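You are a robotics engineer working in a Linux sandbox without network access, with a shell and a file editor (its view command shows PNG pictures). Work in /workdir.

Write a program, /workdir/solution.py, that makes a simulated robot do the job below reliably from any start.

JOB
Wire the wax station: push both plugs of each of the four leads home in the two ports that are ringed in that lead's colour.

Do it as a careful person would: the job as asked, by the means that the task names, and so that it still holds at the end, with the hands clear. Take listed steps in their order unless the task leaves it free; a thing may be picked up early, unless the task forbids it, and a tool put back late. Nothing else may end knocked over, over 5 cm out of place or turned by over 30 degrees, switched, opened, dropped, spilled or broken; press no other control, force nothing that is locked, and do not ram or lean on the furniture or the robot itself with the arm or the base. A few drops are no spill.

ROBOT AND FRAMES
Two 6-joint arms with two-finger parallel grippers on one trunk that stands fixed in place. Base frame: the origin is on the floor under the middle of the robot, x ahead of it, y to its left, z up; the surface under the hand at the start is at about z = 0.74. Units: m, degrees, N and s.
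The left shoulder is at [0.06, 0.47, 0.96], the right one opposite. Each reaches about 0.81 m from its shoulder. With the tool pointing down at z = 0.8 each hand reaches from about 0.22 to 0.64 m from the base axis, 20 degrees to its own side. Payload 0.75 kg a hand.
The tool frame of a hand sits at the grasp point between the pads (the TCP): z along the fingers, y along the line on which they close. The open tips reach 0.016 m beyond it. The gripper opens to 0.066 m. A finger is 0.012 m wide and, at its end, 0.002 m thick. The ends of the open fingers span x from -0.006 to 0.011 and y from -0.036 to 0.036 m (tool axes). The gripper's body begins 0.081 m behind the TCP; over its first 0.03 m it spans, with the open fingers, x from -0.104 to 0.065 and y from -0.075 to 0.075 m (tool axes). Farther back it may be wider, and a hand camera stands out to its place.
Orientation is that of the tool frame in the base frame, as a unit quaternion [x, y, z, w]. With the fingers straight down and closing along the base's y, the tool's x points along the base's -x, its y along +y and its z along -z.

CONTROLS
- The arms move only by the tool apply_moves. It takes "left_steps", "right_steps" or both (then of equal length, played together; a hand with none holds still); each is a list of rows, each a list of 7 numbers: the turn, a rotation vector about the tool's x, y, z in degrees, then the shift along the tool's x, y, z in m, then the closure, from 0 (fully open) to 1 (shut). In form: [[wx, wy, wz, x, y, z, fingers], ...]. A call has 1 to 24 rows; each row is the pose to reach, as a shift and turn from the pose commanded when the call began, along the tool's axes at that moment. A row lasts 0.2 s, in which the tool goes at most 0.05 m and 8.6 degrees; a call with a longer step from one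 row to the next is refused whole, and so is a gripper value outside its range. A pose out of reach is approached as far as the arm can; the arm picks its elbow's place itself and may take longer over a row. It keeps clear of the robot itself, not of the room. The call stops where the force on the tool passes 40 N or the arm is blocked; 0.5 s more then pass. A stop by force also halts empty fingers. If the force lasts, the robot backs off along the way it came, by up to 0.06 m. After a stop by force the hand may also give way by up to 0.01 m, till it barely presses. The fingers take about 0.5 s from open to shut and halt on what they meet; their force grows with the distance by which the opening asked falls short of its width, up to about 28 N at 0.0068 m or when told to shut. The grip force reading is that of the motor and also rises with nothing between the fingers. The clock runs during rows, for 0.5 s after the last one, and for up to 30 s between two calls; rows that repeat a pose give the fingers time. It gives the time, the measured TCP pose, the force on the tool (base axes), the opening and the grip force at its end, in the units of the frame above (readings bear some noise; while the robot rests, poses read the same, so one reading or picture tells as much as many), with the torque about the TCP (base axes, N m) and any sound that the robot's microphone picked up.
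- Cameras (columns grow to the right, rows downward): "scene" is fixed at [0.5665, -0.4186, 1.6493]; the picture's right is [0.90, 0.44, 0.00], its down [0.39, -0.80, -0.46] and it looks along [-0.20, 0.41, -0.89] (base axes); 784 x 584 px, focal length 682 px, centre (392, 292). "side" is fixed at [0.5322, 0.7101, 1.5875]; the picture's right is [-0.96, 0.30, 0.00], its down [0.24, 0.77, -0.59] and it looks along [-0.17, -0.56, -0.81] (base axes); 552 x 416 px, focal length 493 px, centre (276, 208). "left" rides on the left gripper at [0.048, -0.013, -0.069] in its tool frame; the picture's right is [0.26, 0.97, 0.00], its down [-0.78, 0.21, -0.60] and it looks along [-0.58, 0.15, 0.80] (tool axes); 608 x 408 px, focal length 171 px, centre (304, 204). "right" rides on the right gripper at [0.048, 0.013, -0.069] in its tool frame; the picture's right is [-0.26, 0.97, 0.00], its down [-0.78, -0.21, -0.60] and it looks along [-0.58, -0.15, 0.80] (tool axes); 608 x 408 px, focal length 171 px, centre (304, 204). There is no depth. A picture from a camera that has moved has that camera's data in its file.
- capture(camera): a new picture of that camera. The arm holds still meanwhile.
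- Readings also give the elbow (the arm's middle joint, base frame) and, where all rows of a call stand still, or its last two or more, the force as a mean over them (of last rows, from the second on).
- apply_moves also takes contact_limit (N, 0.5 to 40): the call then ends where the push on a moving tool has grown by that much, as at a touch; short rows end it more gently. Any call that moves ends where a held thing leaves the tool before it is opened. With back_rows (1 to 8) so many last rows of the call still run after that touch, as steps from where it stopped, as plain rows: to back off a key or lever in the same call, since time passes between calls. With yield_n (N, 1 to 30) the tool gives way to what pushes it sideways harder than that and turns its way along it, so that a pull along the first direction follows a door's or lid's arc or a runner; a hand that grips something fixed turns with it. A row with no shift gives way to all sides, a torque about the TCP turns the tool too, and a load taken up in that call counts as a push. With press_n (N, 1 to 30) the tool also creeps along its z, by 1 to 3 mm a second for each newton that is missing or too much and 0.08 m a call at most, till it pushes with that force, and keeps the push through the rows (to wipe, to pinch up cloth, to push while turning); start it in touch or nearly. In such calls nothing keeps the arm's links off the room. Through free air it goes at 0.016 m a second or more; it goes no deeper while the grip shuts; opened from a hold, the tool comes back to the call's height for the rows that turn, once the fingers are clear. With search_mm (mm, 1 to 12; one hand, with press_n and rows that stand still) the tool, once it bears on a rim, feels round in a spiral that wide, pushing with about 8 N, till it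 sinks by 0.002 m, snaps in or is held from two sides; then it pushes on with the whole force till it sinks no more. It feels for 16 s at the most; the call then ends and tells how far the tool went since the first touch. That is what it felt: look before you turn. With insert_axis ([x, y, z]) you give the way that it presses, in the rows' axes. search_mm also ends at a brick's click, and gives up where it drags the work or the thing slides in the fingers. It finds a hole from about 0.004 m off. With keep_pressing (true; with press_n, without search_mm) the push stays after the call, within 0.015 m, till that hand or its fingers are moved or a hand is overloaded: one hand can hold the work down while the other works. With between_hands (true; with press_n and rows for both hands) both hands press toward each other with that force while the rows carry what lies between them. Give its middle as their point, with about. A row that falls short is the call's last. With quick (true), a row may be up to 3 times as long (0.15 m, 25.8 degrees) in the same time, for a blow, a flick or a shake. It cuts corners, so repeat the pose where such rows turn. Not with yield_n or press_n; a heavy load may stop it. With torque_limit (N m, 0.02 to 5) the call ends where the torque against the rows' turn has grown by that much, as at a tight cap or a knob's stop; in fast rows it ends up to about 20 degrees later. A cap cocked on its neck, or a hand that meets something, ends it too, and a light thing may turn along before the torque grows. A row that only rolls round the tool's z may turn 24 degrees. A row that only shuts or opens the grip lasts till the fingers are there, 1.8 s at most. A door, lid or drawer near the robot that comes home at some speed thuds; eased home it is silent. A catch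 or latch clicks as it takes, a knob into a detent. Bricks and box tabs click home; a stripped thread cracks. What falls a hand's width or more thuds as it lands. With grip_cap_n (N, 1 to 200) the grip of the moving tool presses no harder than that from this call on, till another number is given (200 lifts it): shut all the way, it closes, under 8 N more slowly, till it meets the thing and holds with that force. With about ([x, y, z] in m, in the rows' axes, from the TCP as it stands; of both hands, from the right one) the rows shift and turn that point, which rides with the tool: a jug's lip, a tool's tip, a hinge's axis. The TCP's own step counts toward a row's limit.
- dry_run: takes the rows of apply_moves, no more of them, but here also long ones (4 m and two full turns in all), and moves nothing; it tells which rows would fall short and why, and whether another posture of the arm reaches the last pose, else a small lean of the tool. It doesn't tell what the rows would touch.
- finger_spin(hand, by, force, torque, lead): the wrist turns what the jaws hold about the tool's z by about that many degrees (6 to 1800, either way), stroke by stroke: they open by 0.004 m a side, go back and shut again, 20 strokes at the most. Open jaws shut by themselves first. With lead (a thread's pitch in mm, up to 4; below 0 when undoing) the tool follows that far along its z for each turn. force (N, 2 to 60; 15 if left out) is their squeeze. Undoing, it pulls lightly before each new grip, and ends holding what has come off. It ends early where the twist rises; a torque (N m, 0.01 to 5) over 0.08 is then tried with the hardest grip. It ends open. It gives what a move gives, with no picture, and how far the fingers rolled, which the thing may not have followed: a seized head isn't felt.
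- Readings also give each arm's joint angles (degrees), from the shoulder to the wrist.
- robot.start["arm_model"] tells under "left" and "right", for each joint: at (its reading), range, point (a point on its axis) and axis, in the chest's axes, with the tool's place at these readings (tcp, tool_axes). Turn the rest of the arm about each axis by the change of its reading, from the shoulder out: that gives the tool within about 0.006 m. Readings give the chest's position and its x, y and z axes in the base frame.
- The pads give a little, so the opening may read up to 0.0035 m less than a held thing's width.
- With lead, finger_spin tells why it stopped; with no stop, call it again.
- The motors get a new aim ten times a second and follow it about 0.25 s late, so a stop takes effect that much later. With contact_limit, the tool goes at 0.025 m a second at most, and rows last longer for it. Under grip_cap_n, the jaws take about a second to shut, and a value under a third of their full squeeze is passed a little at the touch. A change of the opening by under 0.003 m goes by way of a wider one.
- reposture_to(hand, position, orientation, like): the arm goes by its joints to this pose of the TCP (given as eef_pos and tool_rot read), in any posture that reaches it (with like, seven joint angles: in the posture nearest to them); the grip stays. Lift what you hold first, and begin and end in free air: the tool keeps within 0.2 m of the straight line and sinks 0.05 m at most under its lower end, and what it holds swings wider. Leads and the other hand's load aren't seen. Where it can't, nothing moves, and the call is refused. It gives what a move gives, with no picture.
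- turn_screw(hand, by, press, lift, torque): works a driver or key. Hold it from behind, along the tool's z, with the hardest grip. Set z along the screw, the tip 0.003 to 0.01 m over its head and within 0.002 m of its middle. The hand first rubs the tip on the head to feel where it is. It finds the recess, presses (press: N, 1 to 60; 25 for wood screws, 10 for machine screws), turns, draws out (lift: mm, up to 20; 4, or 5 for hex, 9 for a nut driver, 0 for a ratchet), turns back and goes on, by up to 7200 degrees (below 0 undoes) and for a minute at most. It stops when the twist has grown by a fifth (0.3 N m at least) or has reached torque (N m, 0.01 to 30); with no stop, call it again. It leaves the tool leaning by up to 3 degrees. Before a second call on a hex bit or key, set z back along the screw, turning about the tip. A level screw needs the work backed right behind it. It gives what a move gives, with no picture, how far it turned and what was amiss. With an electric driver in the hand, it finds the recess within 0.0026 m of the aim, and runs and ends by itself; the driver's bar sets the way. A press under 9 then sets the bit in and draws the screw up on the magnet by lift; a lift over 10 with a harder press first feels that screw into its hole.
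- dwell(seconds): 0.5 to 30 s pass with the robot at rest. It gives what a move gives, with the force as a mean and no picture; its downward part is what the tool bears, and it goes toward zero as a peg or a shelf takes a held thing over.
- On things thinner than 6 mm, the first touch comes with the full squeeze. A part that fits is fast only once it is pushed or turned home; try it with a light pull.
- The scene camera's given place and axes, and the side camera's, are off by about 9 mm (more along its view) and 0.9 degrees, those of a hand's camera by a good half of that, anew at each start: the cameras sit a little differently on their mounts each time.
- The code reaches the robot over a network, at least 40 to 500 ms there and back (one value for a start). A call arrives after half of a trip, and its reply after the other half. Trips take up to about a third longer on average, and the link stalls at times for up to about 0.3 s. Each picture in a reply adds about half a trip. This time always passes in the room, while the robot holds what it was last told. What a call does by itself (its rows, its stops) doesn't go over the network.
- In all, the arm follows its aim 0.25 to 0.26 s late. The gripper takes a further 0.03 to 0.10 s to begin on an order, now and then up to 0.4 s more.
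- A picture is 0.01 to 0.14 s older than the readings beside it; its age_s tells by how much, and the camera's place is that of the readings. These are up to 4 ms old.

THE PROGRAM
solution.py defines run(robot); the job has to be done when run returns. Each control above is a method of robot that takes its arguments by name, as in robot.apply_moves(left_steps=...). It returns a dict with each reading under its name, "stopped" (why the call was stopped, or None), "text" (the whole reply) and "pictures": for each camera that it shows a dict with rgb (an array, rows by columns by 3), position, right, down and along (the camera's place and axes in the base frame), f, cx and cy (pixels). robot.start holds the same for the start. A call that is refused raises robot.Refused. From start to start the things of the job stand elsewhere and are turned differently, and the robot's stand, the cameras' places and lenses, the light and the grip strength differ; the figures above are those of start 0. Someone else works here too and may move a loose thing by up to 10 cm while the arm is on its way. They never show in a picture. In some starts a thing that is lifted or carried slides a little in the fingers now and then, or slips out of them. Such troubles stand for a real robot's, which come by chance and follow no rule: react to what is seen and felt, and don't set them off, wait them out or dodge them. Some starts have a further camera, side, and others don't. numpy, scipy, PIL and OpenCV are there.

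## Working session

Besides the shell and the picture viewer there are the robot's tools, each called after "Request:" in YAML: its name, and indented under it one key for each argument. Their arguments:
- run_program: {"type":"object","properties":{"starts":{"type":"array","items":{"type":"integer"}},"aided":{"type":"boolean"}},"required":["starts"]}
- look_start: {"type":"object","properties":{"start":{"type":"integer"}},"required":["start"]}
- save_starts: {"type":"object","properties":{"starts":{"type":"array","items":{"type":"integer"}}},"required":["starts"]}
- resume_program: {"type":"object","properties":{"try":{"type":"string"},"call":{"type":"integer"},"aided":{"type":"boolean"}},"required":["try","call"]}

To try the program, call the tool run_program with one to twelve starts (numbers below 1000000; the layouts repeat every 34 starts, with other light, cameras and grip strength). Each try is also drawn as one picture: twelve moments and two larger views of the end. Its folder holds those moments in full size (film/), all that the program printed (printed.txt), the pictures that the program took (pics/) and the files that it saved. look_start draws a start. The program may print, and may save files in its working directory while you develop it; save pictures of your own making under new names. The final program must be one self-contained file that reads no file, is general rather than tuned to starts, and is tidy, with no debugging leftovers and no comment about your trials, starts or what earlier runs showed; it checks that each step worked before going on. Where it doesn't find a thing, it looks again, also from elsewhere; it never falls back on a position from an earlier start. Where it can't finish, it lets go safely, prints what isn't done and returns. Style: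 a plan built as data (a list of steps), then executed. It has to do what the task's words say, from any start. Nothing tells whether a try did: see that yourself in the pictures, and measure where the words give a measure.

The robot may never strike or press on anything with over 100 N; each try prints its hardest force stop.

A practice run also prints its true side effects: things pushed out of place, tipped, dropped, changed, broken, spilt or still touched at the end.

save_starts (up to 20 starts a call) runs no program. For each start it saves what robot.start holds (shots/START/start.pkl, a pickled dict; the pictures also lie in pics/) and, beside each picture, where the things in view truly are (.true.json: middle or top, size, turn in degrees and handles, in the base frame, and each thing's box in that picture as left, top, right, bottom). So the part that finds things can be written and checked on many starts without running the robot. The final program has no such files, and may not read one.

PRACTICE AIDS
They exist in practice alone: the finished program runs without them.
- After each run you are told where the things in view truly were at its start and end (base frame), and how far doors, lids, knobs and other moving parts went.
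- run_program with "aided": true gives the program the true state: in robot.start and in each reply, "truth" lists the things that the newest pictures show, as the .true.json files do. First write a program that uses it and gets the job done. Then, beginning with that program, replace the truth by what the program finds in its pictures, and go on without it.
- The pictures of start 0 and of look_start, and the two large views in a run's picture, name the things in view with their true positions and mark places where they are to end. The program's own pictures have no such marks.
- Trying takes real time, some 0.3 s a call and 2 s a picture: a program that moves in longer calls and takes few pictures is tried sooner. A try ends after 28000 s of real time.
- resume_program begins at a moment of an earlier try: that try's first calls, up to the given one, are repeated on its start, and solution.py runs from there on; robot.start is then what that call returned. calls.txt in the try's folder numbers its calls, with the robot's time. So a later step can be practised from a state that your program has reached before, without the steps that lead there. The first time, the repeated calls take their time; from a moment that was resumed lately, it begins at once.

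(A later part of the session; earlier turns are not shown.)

```bash
cd /workdir; ls; ls dev runs; cat dev/base.py; cat dev/vis.py
```

```text
dev
pics
runs
shots
solution.py
start0
dev:
V_005_start0.pkl
V_005_start12.pkl
V_xc.pkl
V_xj.pkl
V_xm.pkl
a.png
ba.py
ba2.py
base.py
c1.py
cal_005_start0.pkl
cal_005_start12.pkl
cal_xc.pkl
cal_xj.pkl
cal_xm.pkl
g1.py
g2.py
g3.py
g4.py
grid.py
k1.py
k2.py
k3.py
k4.py
k5.py
lg.py
m1.png
m2.png
m3.png
mont.py
vis.py

runs:
003_start0
004_start0
005_start0
005_start12
006_start0
007_start0
import numpy as np, pickle, time, os, cv2
from scipy.spatial.transform import Rotation as Rot
np.set_printoptions(precision=4,suppress=True,linewidth=200)
import builtins
def dbg(*a):
    with open('dbg.txt','a') as f: builtins.print(*a,file=f)
def rx(a): c,s=np.cos(a),np.sin(a); return np.array([[1,0,0],[0,c,-s],[0,s,c]])
def ry(a): c,s=np.cos(a),np.sin(a); return np.array([[c,0,s],[0,1,0],[-s,0,c]])
def rz(a): c,s=np.cos(a),np.sin(a); return np.array([[c,-s,0],[s,c,0],[0,0,1]])
def orient(yaw, tilt):
    return rz(np.radians(yaw))@ry(-np.radians(tilt))@np.diag([-1.,1,-1])
class Dev:
    def __init__(s,robot):
        s.robot=robot; st=robot.start; s.log=[dict(st)]; s.last=st
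        s.cmd={h:(np.array(st[h+'_eef_pos']),Rot.from_quat(st[h+'_tool_rot']).as_matrix()) for h in ('left','right')}
        s.g={'left':0,'right':0}
    def pose(s,h): return np.array(s.last[h+'_eef_pos']),Rot.from_quat(s.last[h+'_tool_rot']).as_matrix()
    def go(s,h,p,R=None,gap=None,step=0.03,hold=0,**kw):
        p0,R0=s.cmd[h]; p=np.array(p,float)
        if R is None: R=R0
        if gap is not None: s.g[h]=float(np.clip(1-gap/0.066,0,1))
        d=R0.T@(p-p0); w=Rot.from_matrix(R0.T@R).as_rotvec(degrees=True)
        n=int(max(1,np.ceil(np.linalg.norm(d)/step),np.ceil(np.linalg.norm(w)/7)))
        if n>24:
            s.go(h,(p0+p)/2,R0@Rot.from_rotvec(w/2,degrees=True).as_matrix()); return s.go(h,p,R)
        rows=[[*(w*k/n),*(d*k/n),s.g[h]] for k in list(range(1,n+1))+[n]*hold]
        r=s.robot.apply_moves(**{h+'_steps':[[float(x) for x in q] for q in rows]},**kw)
        s.cmd[h]=(p,R); s.last=r
        pm,Rm=s.pose(h)
        dbg(len(s.log),h,n,'p',pm,'err',np.round((pm-p)*1000,1),np.round(Rot.from_matrix(Rm@R.T).as_rotvec(degrees=True),1),r['stopped'],'F',r[h+'_force'],'gap',r[h+'_finger_gap'],r[h+'_gripper_force'],r[h+'_joint angles'])
        if r['stopped']: s.cmd[h]=(pm,Rm)
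        r['cmd']=dict(s.cmd); s.log.append(r)
        return r
    def cap(s,c):
        r=s.robot.capture(camera=c); s.log.append(r); return r['pictures'][c]
    def save(s): pickle.dump(s.log,open('log.pkl','wb'))
SH={'left':np.array([0.06,0.47,0.96]),'right':np.array([0.06,-0.47,0.96])}
SG={'left':-1,'right':1}
UP=np.array([0.05955,0,0.3]); FORE=0.3; HAND=0.1997
LO=np.radians([-175,-104,2,-175,-105,-175]); HI=np.radians([175,70,178,175,126,175])
def joints(r,h):
    q=np.radians(np.array(r[h+'_joint angles'])[[0,1,3,4,5,6]]); s=SG[h]
    return q*[s,1,1,s,1,s]
def fk(h,q):
    A=rz(q[0])@ry(q[1]); B=A@ry(q[2]); R=B@rz(q[3])@ry(q[4])@rz(q[5])
    return SH[h]+A@UP+B[:,2]*FORE+R[:,2]*HAND,R
def ik(h,p,R,flip=False):
    w=p-HAND*R[:,2]-SH[h]; r=np.hypot(w[0],w[1]); d=np.linalg.norm(w); U=np.linalg.norm(UP); o=np.arctan2(UP[0],UP[2])
    c=(d*d-U*U-FORE*FORE)/(2*U*FORE)
    if abs(c)>1: return None
    e=np.arccos(c); q1=np.arctan2(w[1],w[0]); q2=np.arctan2(r,w[2])-np.arctan2(FORE*np.sin(e),U+FORE*np.cos(e))-o; q3=e+o
    M=(rz(q1)@ry(q2+q3)).T@R
    s=-1 if flip else 1
    q=np.array([q1,q2,q3,np.arctan2(s*M[1,2],s*M[0,2]),s*np.arccos(np.clip(M[2,2],-1,1)),np.arctan2(s*M[2,1],-s*M[2,0])])
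    return q
def ok(q,m=5): return q is not None and np.all(q>LO+np.radians(m)) and np.all(q<HI-np.radians(m))
CAMP={'left':np.array([0.0478,-0.0127,-0.0694]),'right':np.array([0.0478,0.0127,-0.0694])}
def _camR(s):
    a=np.array([-0.577,0.153*s,0.802]); a/=np.linalg.norm(a); r=np.cross(a,[0,0,1.]); r/=np.linalg.norm(r)
    return np.c_[r,np.cross(a,r),a]
CAMR={'left':_camR(1),'right':_camR(-1)}
from scipy import ndimage
HUES={'red':(-14,16),'yellow':(38,64),'green':(112,155),'blue':(210,232)}
TINT={'red':(1,-.5,-.5),'yellow':(.5,.5,-1),'green':(-.5,1,-.5),'blue':(-1,0,1)}
def colour_masks(rgb):
    hsv=cv2.cvtColor(rgb.astype(np.float32)/255,cv2.COLOR_RGB2HSV)
    hue=(hsv[...,0]+60)%360-60
    vivid=(hsv[...,1]>0.42)&(hsv[...,1]*hsv[...,2]>0.14)
    return {c:vivid&(hue>a)&(hue<b) for c,(a,b) in HUES.items()}
def sample(img,uv):
    return ndimage.map_coordinates(img,[uv[...,1],uv[...,0]],order=1,mode='nearest')
def ell_axes(e):
    a=np.radians(e[2]); return np.array([[np.cos(a),-np.sin(a)],[np.sin(a),np.cos(a)]])*np.array(e[1])/2
def find_rings(rgb):
    out=[]
    for c,m in colour_masks(rgb).items():
        sig=((rgb.astype(np.float32)/255)**2.2)@np.float32(TINT[c])
        cs,hi=cv2.findContours(m.astype(np.uint8),cv2.RETR_CCOMP,cv2.CHAIN_APPROX_NONE)
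        for k,ct in enumerate(cs):
            if hi[0,k,3]>=0 or hi[0,k,2]<0 or len(ct)<24: continue
            e=cv2.fitEllipse(ct)
            if min(e[1])<8 or max(e[1])>130: continue
            A=ell_axes(e); cen=np.array(e[0])
            th=np.arange(24)*2*np.pi/24; d=np.c_[np.cos(th),np.sin(th)]@A.T
            s=np.linspace(0.25,1.4,47)
            P=sample(sig,cen+d[:,None]*s[None,:,None])
            top=np.median(P[:,(s>0.72)&(s<0.9)].max(1)); lev=top/2
            on=P>lev
            if on[:,0].any() or on[:,-1].any() or not on.any(1).all(): continue
            i=on.argmax(1); o=len(s)-1-on[:,::-1].argmax(1); n=np.arange(24); ds=s[1]-s[0]
            si=s[i]-ds*(P[n,i]-lev)/(P[n,i]-P[n,i-1]); so=s[o]+ds*(P[n,o]-lev)/(P[n,o]-P[n,o+1])
            pin=cen+d*si[:,None]; pout=cen+d*so[:,None]
            e2=cv2.fitEllipse(pout.astype(np.float32)); A2=ell_axes(e2)
            r=np.linalg.norm((pout-e2[0])@np.linalg.inv(A2).T,axis=1)
            if r.std()>0.025 or not 0.4<np.median(si/so)<0.7 or (si/so).std()>0.07: continue
            out.append(dict(colour=c,inner=pin,outer=pout,centre=pin.mean(0),size=max(e2[1]),ratio=np.median(si/so),rough=r.std()))
    return out
```

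```bash
cd /workdir; cat dev/ba.py; cat dev/ba2.py; cat dev/lg.py; cat solution.py | tail -80
```

```text
exec(open('dev/base.py').read()); exec(open('dev/vis.py').read())
import sys,glob
from scipy.optimize import least_squares
def load(run):
    L=pickle.load(open(glob.glob(f'runs/{run}*')[0]+'/log.pkl','rb')); V=[]; last=L[0]; prevq={}
    for i,r in enumerate(L[1:],1):
        if 'left_eef_pos' in r: last=r
        for h,c in r['pictures'].items():
            if h in SH:
                p,R=np.array(last[h+'_eef_pos']),Rot.from_quat(last[h+'_tool_rot']).as_matrix()
                q=joints(last,h); q2=ik(h,p,R)
                V.append(dict(i=i,h=h,p=p,R=R,q=q2 if q2 is not None else q,lag=ik(h,*last['cmd'][h])-q2,rings=find_rings(c['rgb'])))
    return V
if __name__=='__main__':
  for run in sys.argv[1:]:
    V=load(run); pickle.dump(V,open(f'dev/V_{run}.pkl','wb'))
    A=[]
    for v in V:
        C=v['p']+v['R']@CAMP[v['h']]; Rc=v['R']@CAMR[v['h']]
        for g in v['rings']:
            d=Rc@np.r_[(g['centre']-[303.5,203.5])/171.2,1]; t=(0.785-C[2])/d[2]
            A.append((g['colour'],*(C+t*d)[:2].round(3),round(g['size'],1),round(g['ratio'],2),round(g['rough'],3)))
    print(len(V),len(A)); 
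    for a in sorted(A)[::6]: print(*a)
exec(open('dev/base.py').read())
import sys
from scipy.optimize import least_squares
run=sys.argv[1]; V=[v for v in pickle.load(open(f'dev/V_{run}.pkl','rb')) if v['rings']]
names=['red','yellow','yellow','red','green','blue','blue','green']
X0=np.array([[.51,.345,.785],[.505,.29,.785],[.505,.125,.785],[.505,.07,.785],[.505,.015,.785],[.505,-.04,.785],[.505,-.18,.785],[.505,-.31,.785]])
dev=[0,0,1,1,1,1,2,3]
O=[]
for n,v in enumerate(V):
    C=v['p']+v['R']@CAMP[v['h']]; Rc=v['R']@CAMR[v['h']]
    for g in v['rings']:
        d=Rc@np.r_[(g['centre']-[303.5,203.5])/171.2,1]; P=C+d*(0.785-C[2])/d[2]
        k=min([k for k in range(8) if names[k]==g['colour']],key=lambda k:np.linalg.norm(P-X0[k]))
        O.append((n,k,np.r_[g['inner'][::3],g['outer'][::3]]))
vi=np.array([o[0] for o in O]); ki=np.array([o[1] for o in O]); UV=np.array([o[2] for o in O])
arm=np.array([v['h']=='right' for v in V]).astype(int); Q=np.array([v['q'] for v in V]); LAG=np.array([v['lag'] for v in V])
for a in (0,1): LAG[arm==a]-=(np.percentile(LAG[arm==a],10,axis=0)+np.percentile(LAG[arm==a],90,axis=0))/2; 
print('lag',np.degrees(np.percentile(abs(LAG),80,axis=0)))
LAG/=np.percentile(abs(LAG),80,axis=0)
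def rv(w): return Rot.from_rotvec(w).as_matrix()
def chain(Q):
    ax=[2,1,1,2,1,2]; R=np.tile(np.eye(3),(len(Q),1,1)); p=np.array([SH['right' if a else 'left'] for a in arm]); pts=[];axs=[]
    off=[np.zeros(3),UP,np.array([0,0,.2]),np.array([0,0,.1]),np.array([0,0,.1]),np.array([0,0,HAND-.1])]
    for j in range(6):
        pts.append(p); axs.append(R[:,:,ax[j]]); R=R@rv(Q[:,j:j+1]*np.eye(3)[ax[j]]); p=p+R@off[j]
    return p,R,np.array(pts),np.array(axs)
p0,R0,pts,axs=chain(Q)
coms=[(2,pts[1]*.4+pts[2]*.6,0.8),(3,pts[2]*.5+pts[4]*.5,0.6),(6,p0+R0@np.array([-0.015,0,-0.11]),0.7)]
G=np.zeros((len(Q),6))
for j in range(6):
    for n,c,m in coms:
        if j<n: G[:,j]+=np.einsum('ij,ij->i',np.cross(c-pts[j],[0,0,-9.8*m]),axs[j])
print('G',G.mean(0),G.std(0))
CP=np.array([CAMP['right' if a else 'left'] for a in arm]); CR=np.array([CAMR['right' if a else 'left'] for a in arm])
spec=dict(X=(24,1),yaw=(4,1),r=(3,1),off=(12,0.05),cam=(12,1),sag=(12,1),lag=(12,1),sgn=(12,1),f=(3,1),free=(6*len(V),1))
def solve(use):
    keys=[k for k in spec if k in use]; idx=np.cumsum([0]+[spec[k][0] for k in keys])
    def unpack(x):
        d={k:np.zeros(spec[k][0]) for k in spec}; d.update({k:x[idx[i]:idx[i+1]] for i,k in enumerate(keys)}); return d
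    def res(x,full=False):
        d=unpack(x); X=X0+d['X'].reshape(8,3)
        dq=d['off'].reshape(2,6)[arm]+d['sag'].reshape(2,6)[arm]*G+d['lag'].reshape(2,6)[arm]*LAG+d['sgn'].reshape(2,6)[arm]*np.tanh(G/0.03)+d['free'].reshape(-1,6)
        p,R,_,_=chain(Q+dq); cam=d['cam'].reshape(2,6)[arm]
        C=p+np.einsum('nij,nj->ni',R,CP+cam[:,:3]); Rc=R@rv(cam[:,3:])@CR
        xy=(UV-[303.5,203.5])/(171.2*(1+d['f'][arm[vi]]))[:,None,None]; xy=xy*(1+d['f'][2]*(xy**2).sum(-1,keepdims=True))
        ray=np.einsum('nij,nkj->nki',Rc[vi],np.concatenate([xy,np.ones(UV.shape[:2]+(1,))],-1))
        y=d['yaw'][np.array(dev)[ki]]; nrm=np.c_[np.cos(y),np.sin(y),0*y]; rel=X[ki]-C[vi]
        t=(rel*nrm).sum(1)[:,None]/np.einsum('nki,ni->nk',ray,nrm); P=ray*t[...,None]-rel[:,None]
        u=P/np.linalg.norm(P,axis=-1,keepdims=True); rad=np.r_[[0.0075+d['r'][0]]*8,[0.0135+d['r'][1]]*8]
        Y=np.einsum('nji,nkj->nki',Rc[vi],rel[:,None]+u*rad[None,:,None]); Yp=Y[...,:2]/Y[...,2:]
        Tn=np.einsum('nji,nkj->nki',Rc[vi],rel[:,None]+u*rad[None,:,None]+1e-4*np.cross(nrm[:,None],u)); Tn=Tn[...,:2]/Tn[...,2:]-Yp; Tn/=np.linalg.norm(Tn,axis=-1,keepdims=True)
        e=((xy-Yp)[...,0]*Tn[...,1]-(xy-Yp)[...,1]*Tn[...,0])*171.2+d['r'][2]*np.r_[[-1]*8,[1]*8]
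        if full: return d,e,p,R,X
        return np.r_[e.ravel(),d['off']/0.05,(d['cam'].reshape(2,6)/([.005]*3+[.01]*3)).ravel(),d['sag']/0.1,d['lag']/0.02,d['sgn']/0.02,d['free']/0.003,d['f']/0.02,np.diff(X[:,2])/0.001]
    s=least_squares(res,np.zeros(idx[-1]),x_scale='jac',max_nfev=25); d,e,p,R,X=res(s.x,True)
    print(use[3:],'rms',[round(float(np.sqrt((e[arm[vi]==a]**2).mean())),3) for a in (0,1)])
    return d,e,p,R,X
b=['X','yaw','r']
for use in (b+['off','cam','lag'],):
    d,e,p,R,X=solve(use)
for k in ('off','sag','lag','sgn'): print(k,np.degrees(d[k]).reshape(2,6).round(2))
print(d['cam'].reshape(2,6),d['f'],d['r'],np.degrees(d['yaw'])); print(X, np.linalg.norm(np.diff(X,axis=0),axis=1))
for a in (0,1):
    dp=(p-p0)[arm==a]*1000; dr=Rot.from_matrix(R@R0.transpose(0,2,1)).as_rotvec(degrees=True)[arm==a]; print('dp',dp.mean(0),dp.std(0),'dr',dr.mean(0),dr.std(0))
cam=d['cam'].reshape(2,6)[arm]; C=p+np.einsum('nij,nj->ni',R,CP+cam[:,:3]); Rc=R@rv(cam[:,3:])@CR
pickle.dump(dict(d=d,X=X,views={v['i']:(C[n],Rc[n],p[n],R[n]) for n,v in enumerate(V)}),open(f'dev/cal_{run}.pkl','wb'))
"""lg.py run scale ncol crop(x0,y0,x1,y1|-) idx..."""
import sys,cv2,numpy as np,pickle,glob
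run=glob.glob(f'/workdir/runs/{sys.argv[1]}*')[0]
L=pickle.load(open(run+'/log.pkl','rb')); sc=float(sys.argv[2]); nc=int(sys.argv[3]); crop=sys.argv[4]
ims=[]
for i in sys.argv[5:]:
    (n,c),=list(L[int(i)]['pictures'].items())[:1]
    im=c['rgb'][:,:,::-1]
    im=im[::-1,::-1] if n in('left','right') else cv2.resize(im,(608,408))
    if crop!='-': x0,y0,x1,y1=map(int,crop.split(',')); im=im[y0:y1,x0:x1]
    im=cv2.resize(im,None,fx=sc,fy=sc,interpolation=cv2.INTER_CUBIC if sc>1 else cv2.INTER_AREA)
    cv2.putText(im,i,(5,20),0,0.7,(0,255,255),2); ims.append(im)
while len(ims)%nc: ims.append(ims[0]*0)
cv2.imwrite('/workdir/dev/a.png',np.vstack([np.hstack(ims[i:i+nc]) for i in range(0,len(ims),nc)]))
import numpy as np, pickle, time, os, cv2
from scipy.spatial.transform import Rotation as Rot
np.set_printoptions(precision=4,suppress=True,linewidth=200)
import builtins
def dbg(*a):
    with open('dbg.txt','a') as f: builtins.print(*a,file=f)
def rx(a): c,s=np.cos(a),np.sin(a); return np.array([[1,0,0],[0,c,-s],[0,s,c]])
def ry(a): c,s=np.cos(a),np.sin(a); return np.array([[c,0,s],[0,1,0],[-s,0,c]])
def rz(a): c,s=np.cos(a),np.sin(a); return np.array([[c,-s,0],[s,c,0],[0,0,1]])
def orient(yaw, tilt):
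    return rz(np.radians(yaw))@ry(-np.radians(tilt))@np.diag([-1.,1,-1])
class Dev:
    def __init__(s,robot):
        s.robot=robot; st=robot.start; s.log=[dict(st)]; s.last=st
        s.cmd={h:(np.array(st[h+'_eef_pos']),Rot.from_quat(st[h+'_tool_rot']).as_matrix()) for h in ('left','right')}
        s.g={'left':0,'right':0}
    def pose(s,h): return np.array(s.last[h+'_eef_pos']),Rot.from_quat(s.last[h+'_tool_rot']).as_matrix()
    def go(s,h,p,R=None,gap=None,step=0.03,hold=0,**kw):
        p0,R0=s.cmd[h]; p=np.array(p,float)
        if R is None: R=R0
        if gap is not None: s.g[h]=float(np.clip(1-gap/0.066,0,1))
        d=R0.T@(p-p0); w=Rot.from_matrix(R0.T@R).as_rotvec(degrees=True)
        n=int(max(1,np.ceil(np.linalg.norm(d)/step),np.ceil(np.linalg.norm(w)/7)))
        if n>24:
            s.go(h,(p0+p)/2,R0@Rot.from_rotvec(w/2,degrees=True).as_matrix()); return s.go(h,p,R)
        rows=[[*(w*k/n),*(d*k/n),s.g[h]] for k in list(range(1,n+1))+[n]*hold]
        r=s.robot.apply_moves(**{h+'_steps':[[float(x) for x in q] for q in rows]},**kw)
        s.cmd[h]=(p,R); s.last=r
        pm,Rm=s.pose(h)
        dbg(len(s.log),h,n,'p',pm,'err',np.round((pm-p)*1000,1),np.round(Rot.from_matrix(Rm@R.T).as_rotvec(degrees=True),1),r['stopped'],'F',r[h+'_force'],'gap',r[h+'_finger_gap'],r[h+'_gripper_force'],r[h+'_joint angles'])
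        if r['stopped']: s.cmd[h]=(pm,Rm)
        r['cmd']=dict(s.cmd); s.log.append(r)
        return r
    def cap(s,c):
        r=s.robot.capture(camera=c); s.log.append(r); return r['pictures'][c]
    def save(s): pickle.dump(s.log,open('log.pkl','wb'))
SH={'left':np.array([0.06,0.47,0.96]),'right':np.array([0.06,-0.47,0.96])}
SG={'left':-1,'right':1}
UP=np.array([0.05955,0,0.3]); FORE=0.3; HAND=0.1997
LO=np.radians([-175,-104,2,-175,-105,-175]); HI=np.radians([175,70,178,175,126,175])
def joints(r,h):
    q=np.radians(np.array(r[h+'_joint angles'])[[0,1,3,4,5,6]]); s=SG[h]
    return q*[s,1,1,s,1,s]
def fk(h,q):
    A=rz(q[0])@ry(q[1]); B=A@ry(q[2]); R=B@rz(q[3])@ry(q[4])@rz(q[5])
    return SH[h]+A@UP+B[:,2]*FORE+R[:,2]*HAND,R
def ik(h,p,R,flip=False):
    w=p-HAND*R[:,2]-SH[h]; r=np.hypot(w[0],w[1]); d=np.linalg.norm(w); U=np.linalg.norm(UP); o=np.arctan2(UP[0],UP[2])
    c=(d*d-U*U-FORE*FORE)/(2*U*FORE)
    if abs(c)>1: return None
    e=np.arccos(c); q1=np.arctan2(w[1],w[0]); q2=np.arctan2(r,w[2])-np.arctan2(FORE*np.sin(e),U+FORE*np.cos(e))-o; q3=e+o
    M=(rz(q1)@ry(q2+q3)).T@R
    s=-1 if flip else 1
    q=np.array([q1,q2,q3,np.arctan2(s*M[1,2],s*M[0,2]),s*np.arccos(np.clip(M[2,2],-1,1)),np.arctan2(s*M[2,1],-s*M[2,0])])
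    return q
def ok(q,m=5): return q is not None and np.all(q>LO+np.radians(m)) and np.all(q<HI-np.radians(m))
CAMP={'left':np.array([0.0478,-0.0127,-0.0694]),'right':np.array([0.0478,0.0127,-0.0694])}
def _camR(s):
    a=np.array([-0.577,0.153*s,0.802]); a/=np.linalg.norm(a); r=np.cross(a,[0,0,1.]); r/=np.linalg.norm(r)
    return np.c_[r,np.cross(a,r),a]
CAMR={'left':_camR(1),'right':_camR(-1)}
def run(robot):
    D=Dev(robot)
    D.go('left',[0.35,0.25,0.98],orient(-90,45))
    D.go('right',[0.35,-0.02,0.90],orient(0,0),gap=0.024); D.cap('left')
    D.go('right',[0.35,-0.02,0.90],orient(90,0),gap=0.024); D.cap('left')
    D.go('left',[0.35,0.25,1.05],orient(-90,45));D.cap('left')
    D.go('right',[0.35,-0.02,0.90],orient(0,0),gap=0.024); D.cap('left')
    D.go('right',[0.35,-0.02,0.90],orient(-90,0),gap=0.024); D.cap('left')
    D.go('left',[0.35,0.45,1.05],orient(0,0))
    for y in (-0.45,-0.3,-0.1,0.05):
      for yaw,tilt in ((-90,25),(0,25),(90,25),(0,0)):
        R=orient(yaw,tilt); D.go('right',[0.35,y,0.86],R)
        p0,R0=D.cmd['right']; out=[]
        for x in np.arange(0.34,0.15,-0.01):
            rows=[[0,0,0,*map(float,R0.T@(np.array([x,y,z])-p0)),0.65] for z in (0.95,0.76)]
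            r=robot.dry_run(right_steps=rows)
            if 'short' in r['text']: dbg('DRY',y,yaw,tilt,round(x,2),r['text'][:300]); break
    D.save()
```

View /workdir/start0/pics/000_scene.png

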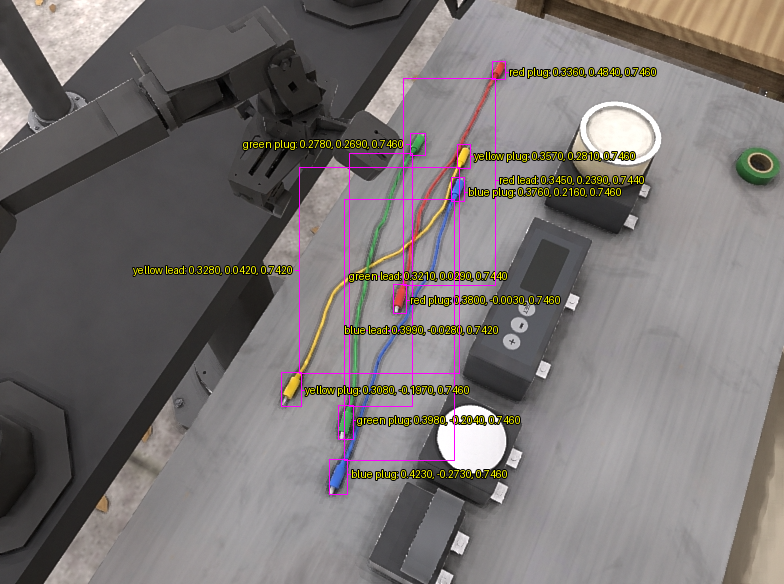

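```bash
cd /workdir; python3 dev/lg.py 004 1.0 3 - 4 8 12 16 20 24; cat dev/mont.py dev/grid.py; cat runs/004_start0/dbg.txt 2>/dev/null | head -40; ls runs/004_start0
```

```text
import pickle,sys,cv2,numpy as np
cam=sys.argv[1]; out=sys.argv[2]; sc=float(sys.argv[3]); nc=int(sys.argv[4])
ims=[]
for s in sys.argv[5:]:
    d=pickle.load(open(f'shots/{s}/start.pkl','rb'))
    im=d['pictures'][cam]['rgb'][:,:,::-1].copy()
    im=cv2.resize(im,None,fx=sc,fy=sc,interpolation=cv2.INTER_AREA)
    cv2.putText(im,s,(5,20),0,0.7,(0,255,255),2)
    ims.append(im)
while len(ims)%nc: ims.append(ims[0]*0)
cv2.imwrite(out,np.vstack([np.hstack(ims[i:i+nc]) for i in range(0,len(ims),nc)]))
import sys,cv2,numpy as np,os
out=sys.argv[1]; sc=float(sys.argv[2]); nc=int(sys.argv[3])
ims=[]
for f in sys.argv[4:]:
    im=cv2.imread(f)
    if im.shape[:2]==(408,608) : im=im[::-1,::-1].copy()
    else: im=cv2.resize(im,(608,408))
    im=cv2.resize(im,None,fx=sc,fy=sc,interpolation=cv2.INTER_CUBIC if sc>1 else cv2.INTER_AREA)
    cv2.putText(im,os.path.basename(f)[:-4],(5,20),0,0.7,(0,255,255),2)
    ims.append(im)
while len(ims)%nc: ims.append(ims[0]*0)
cv2.imwrite(out,np.vstack([np.hstack(ims[i:i+nc]) for i in range(0,len(ims),nc)]))
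calls.txt
film
film.png
log.pkl
pics
printed.txt
solution.py
```

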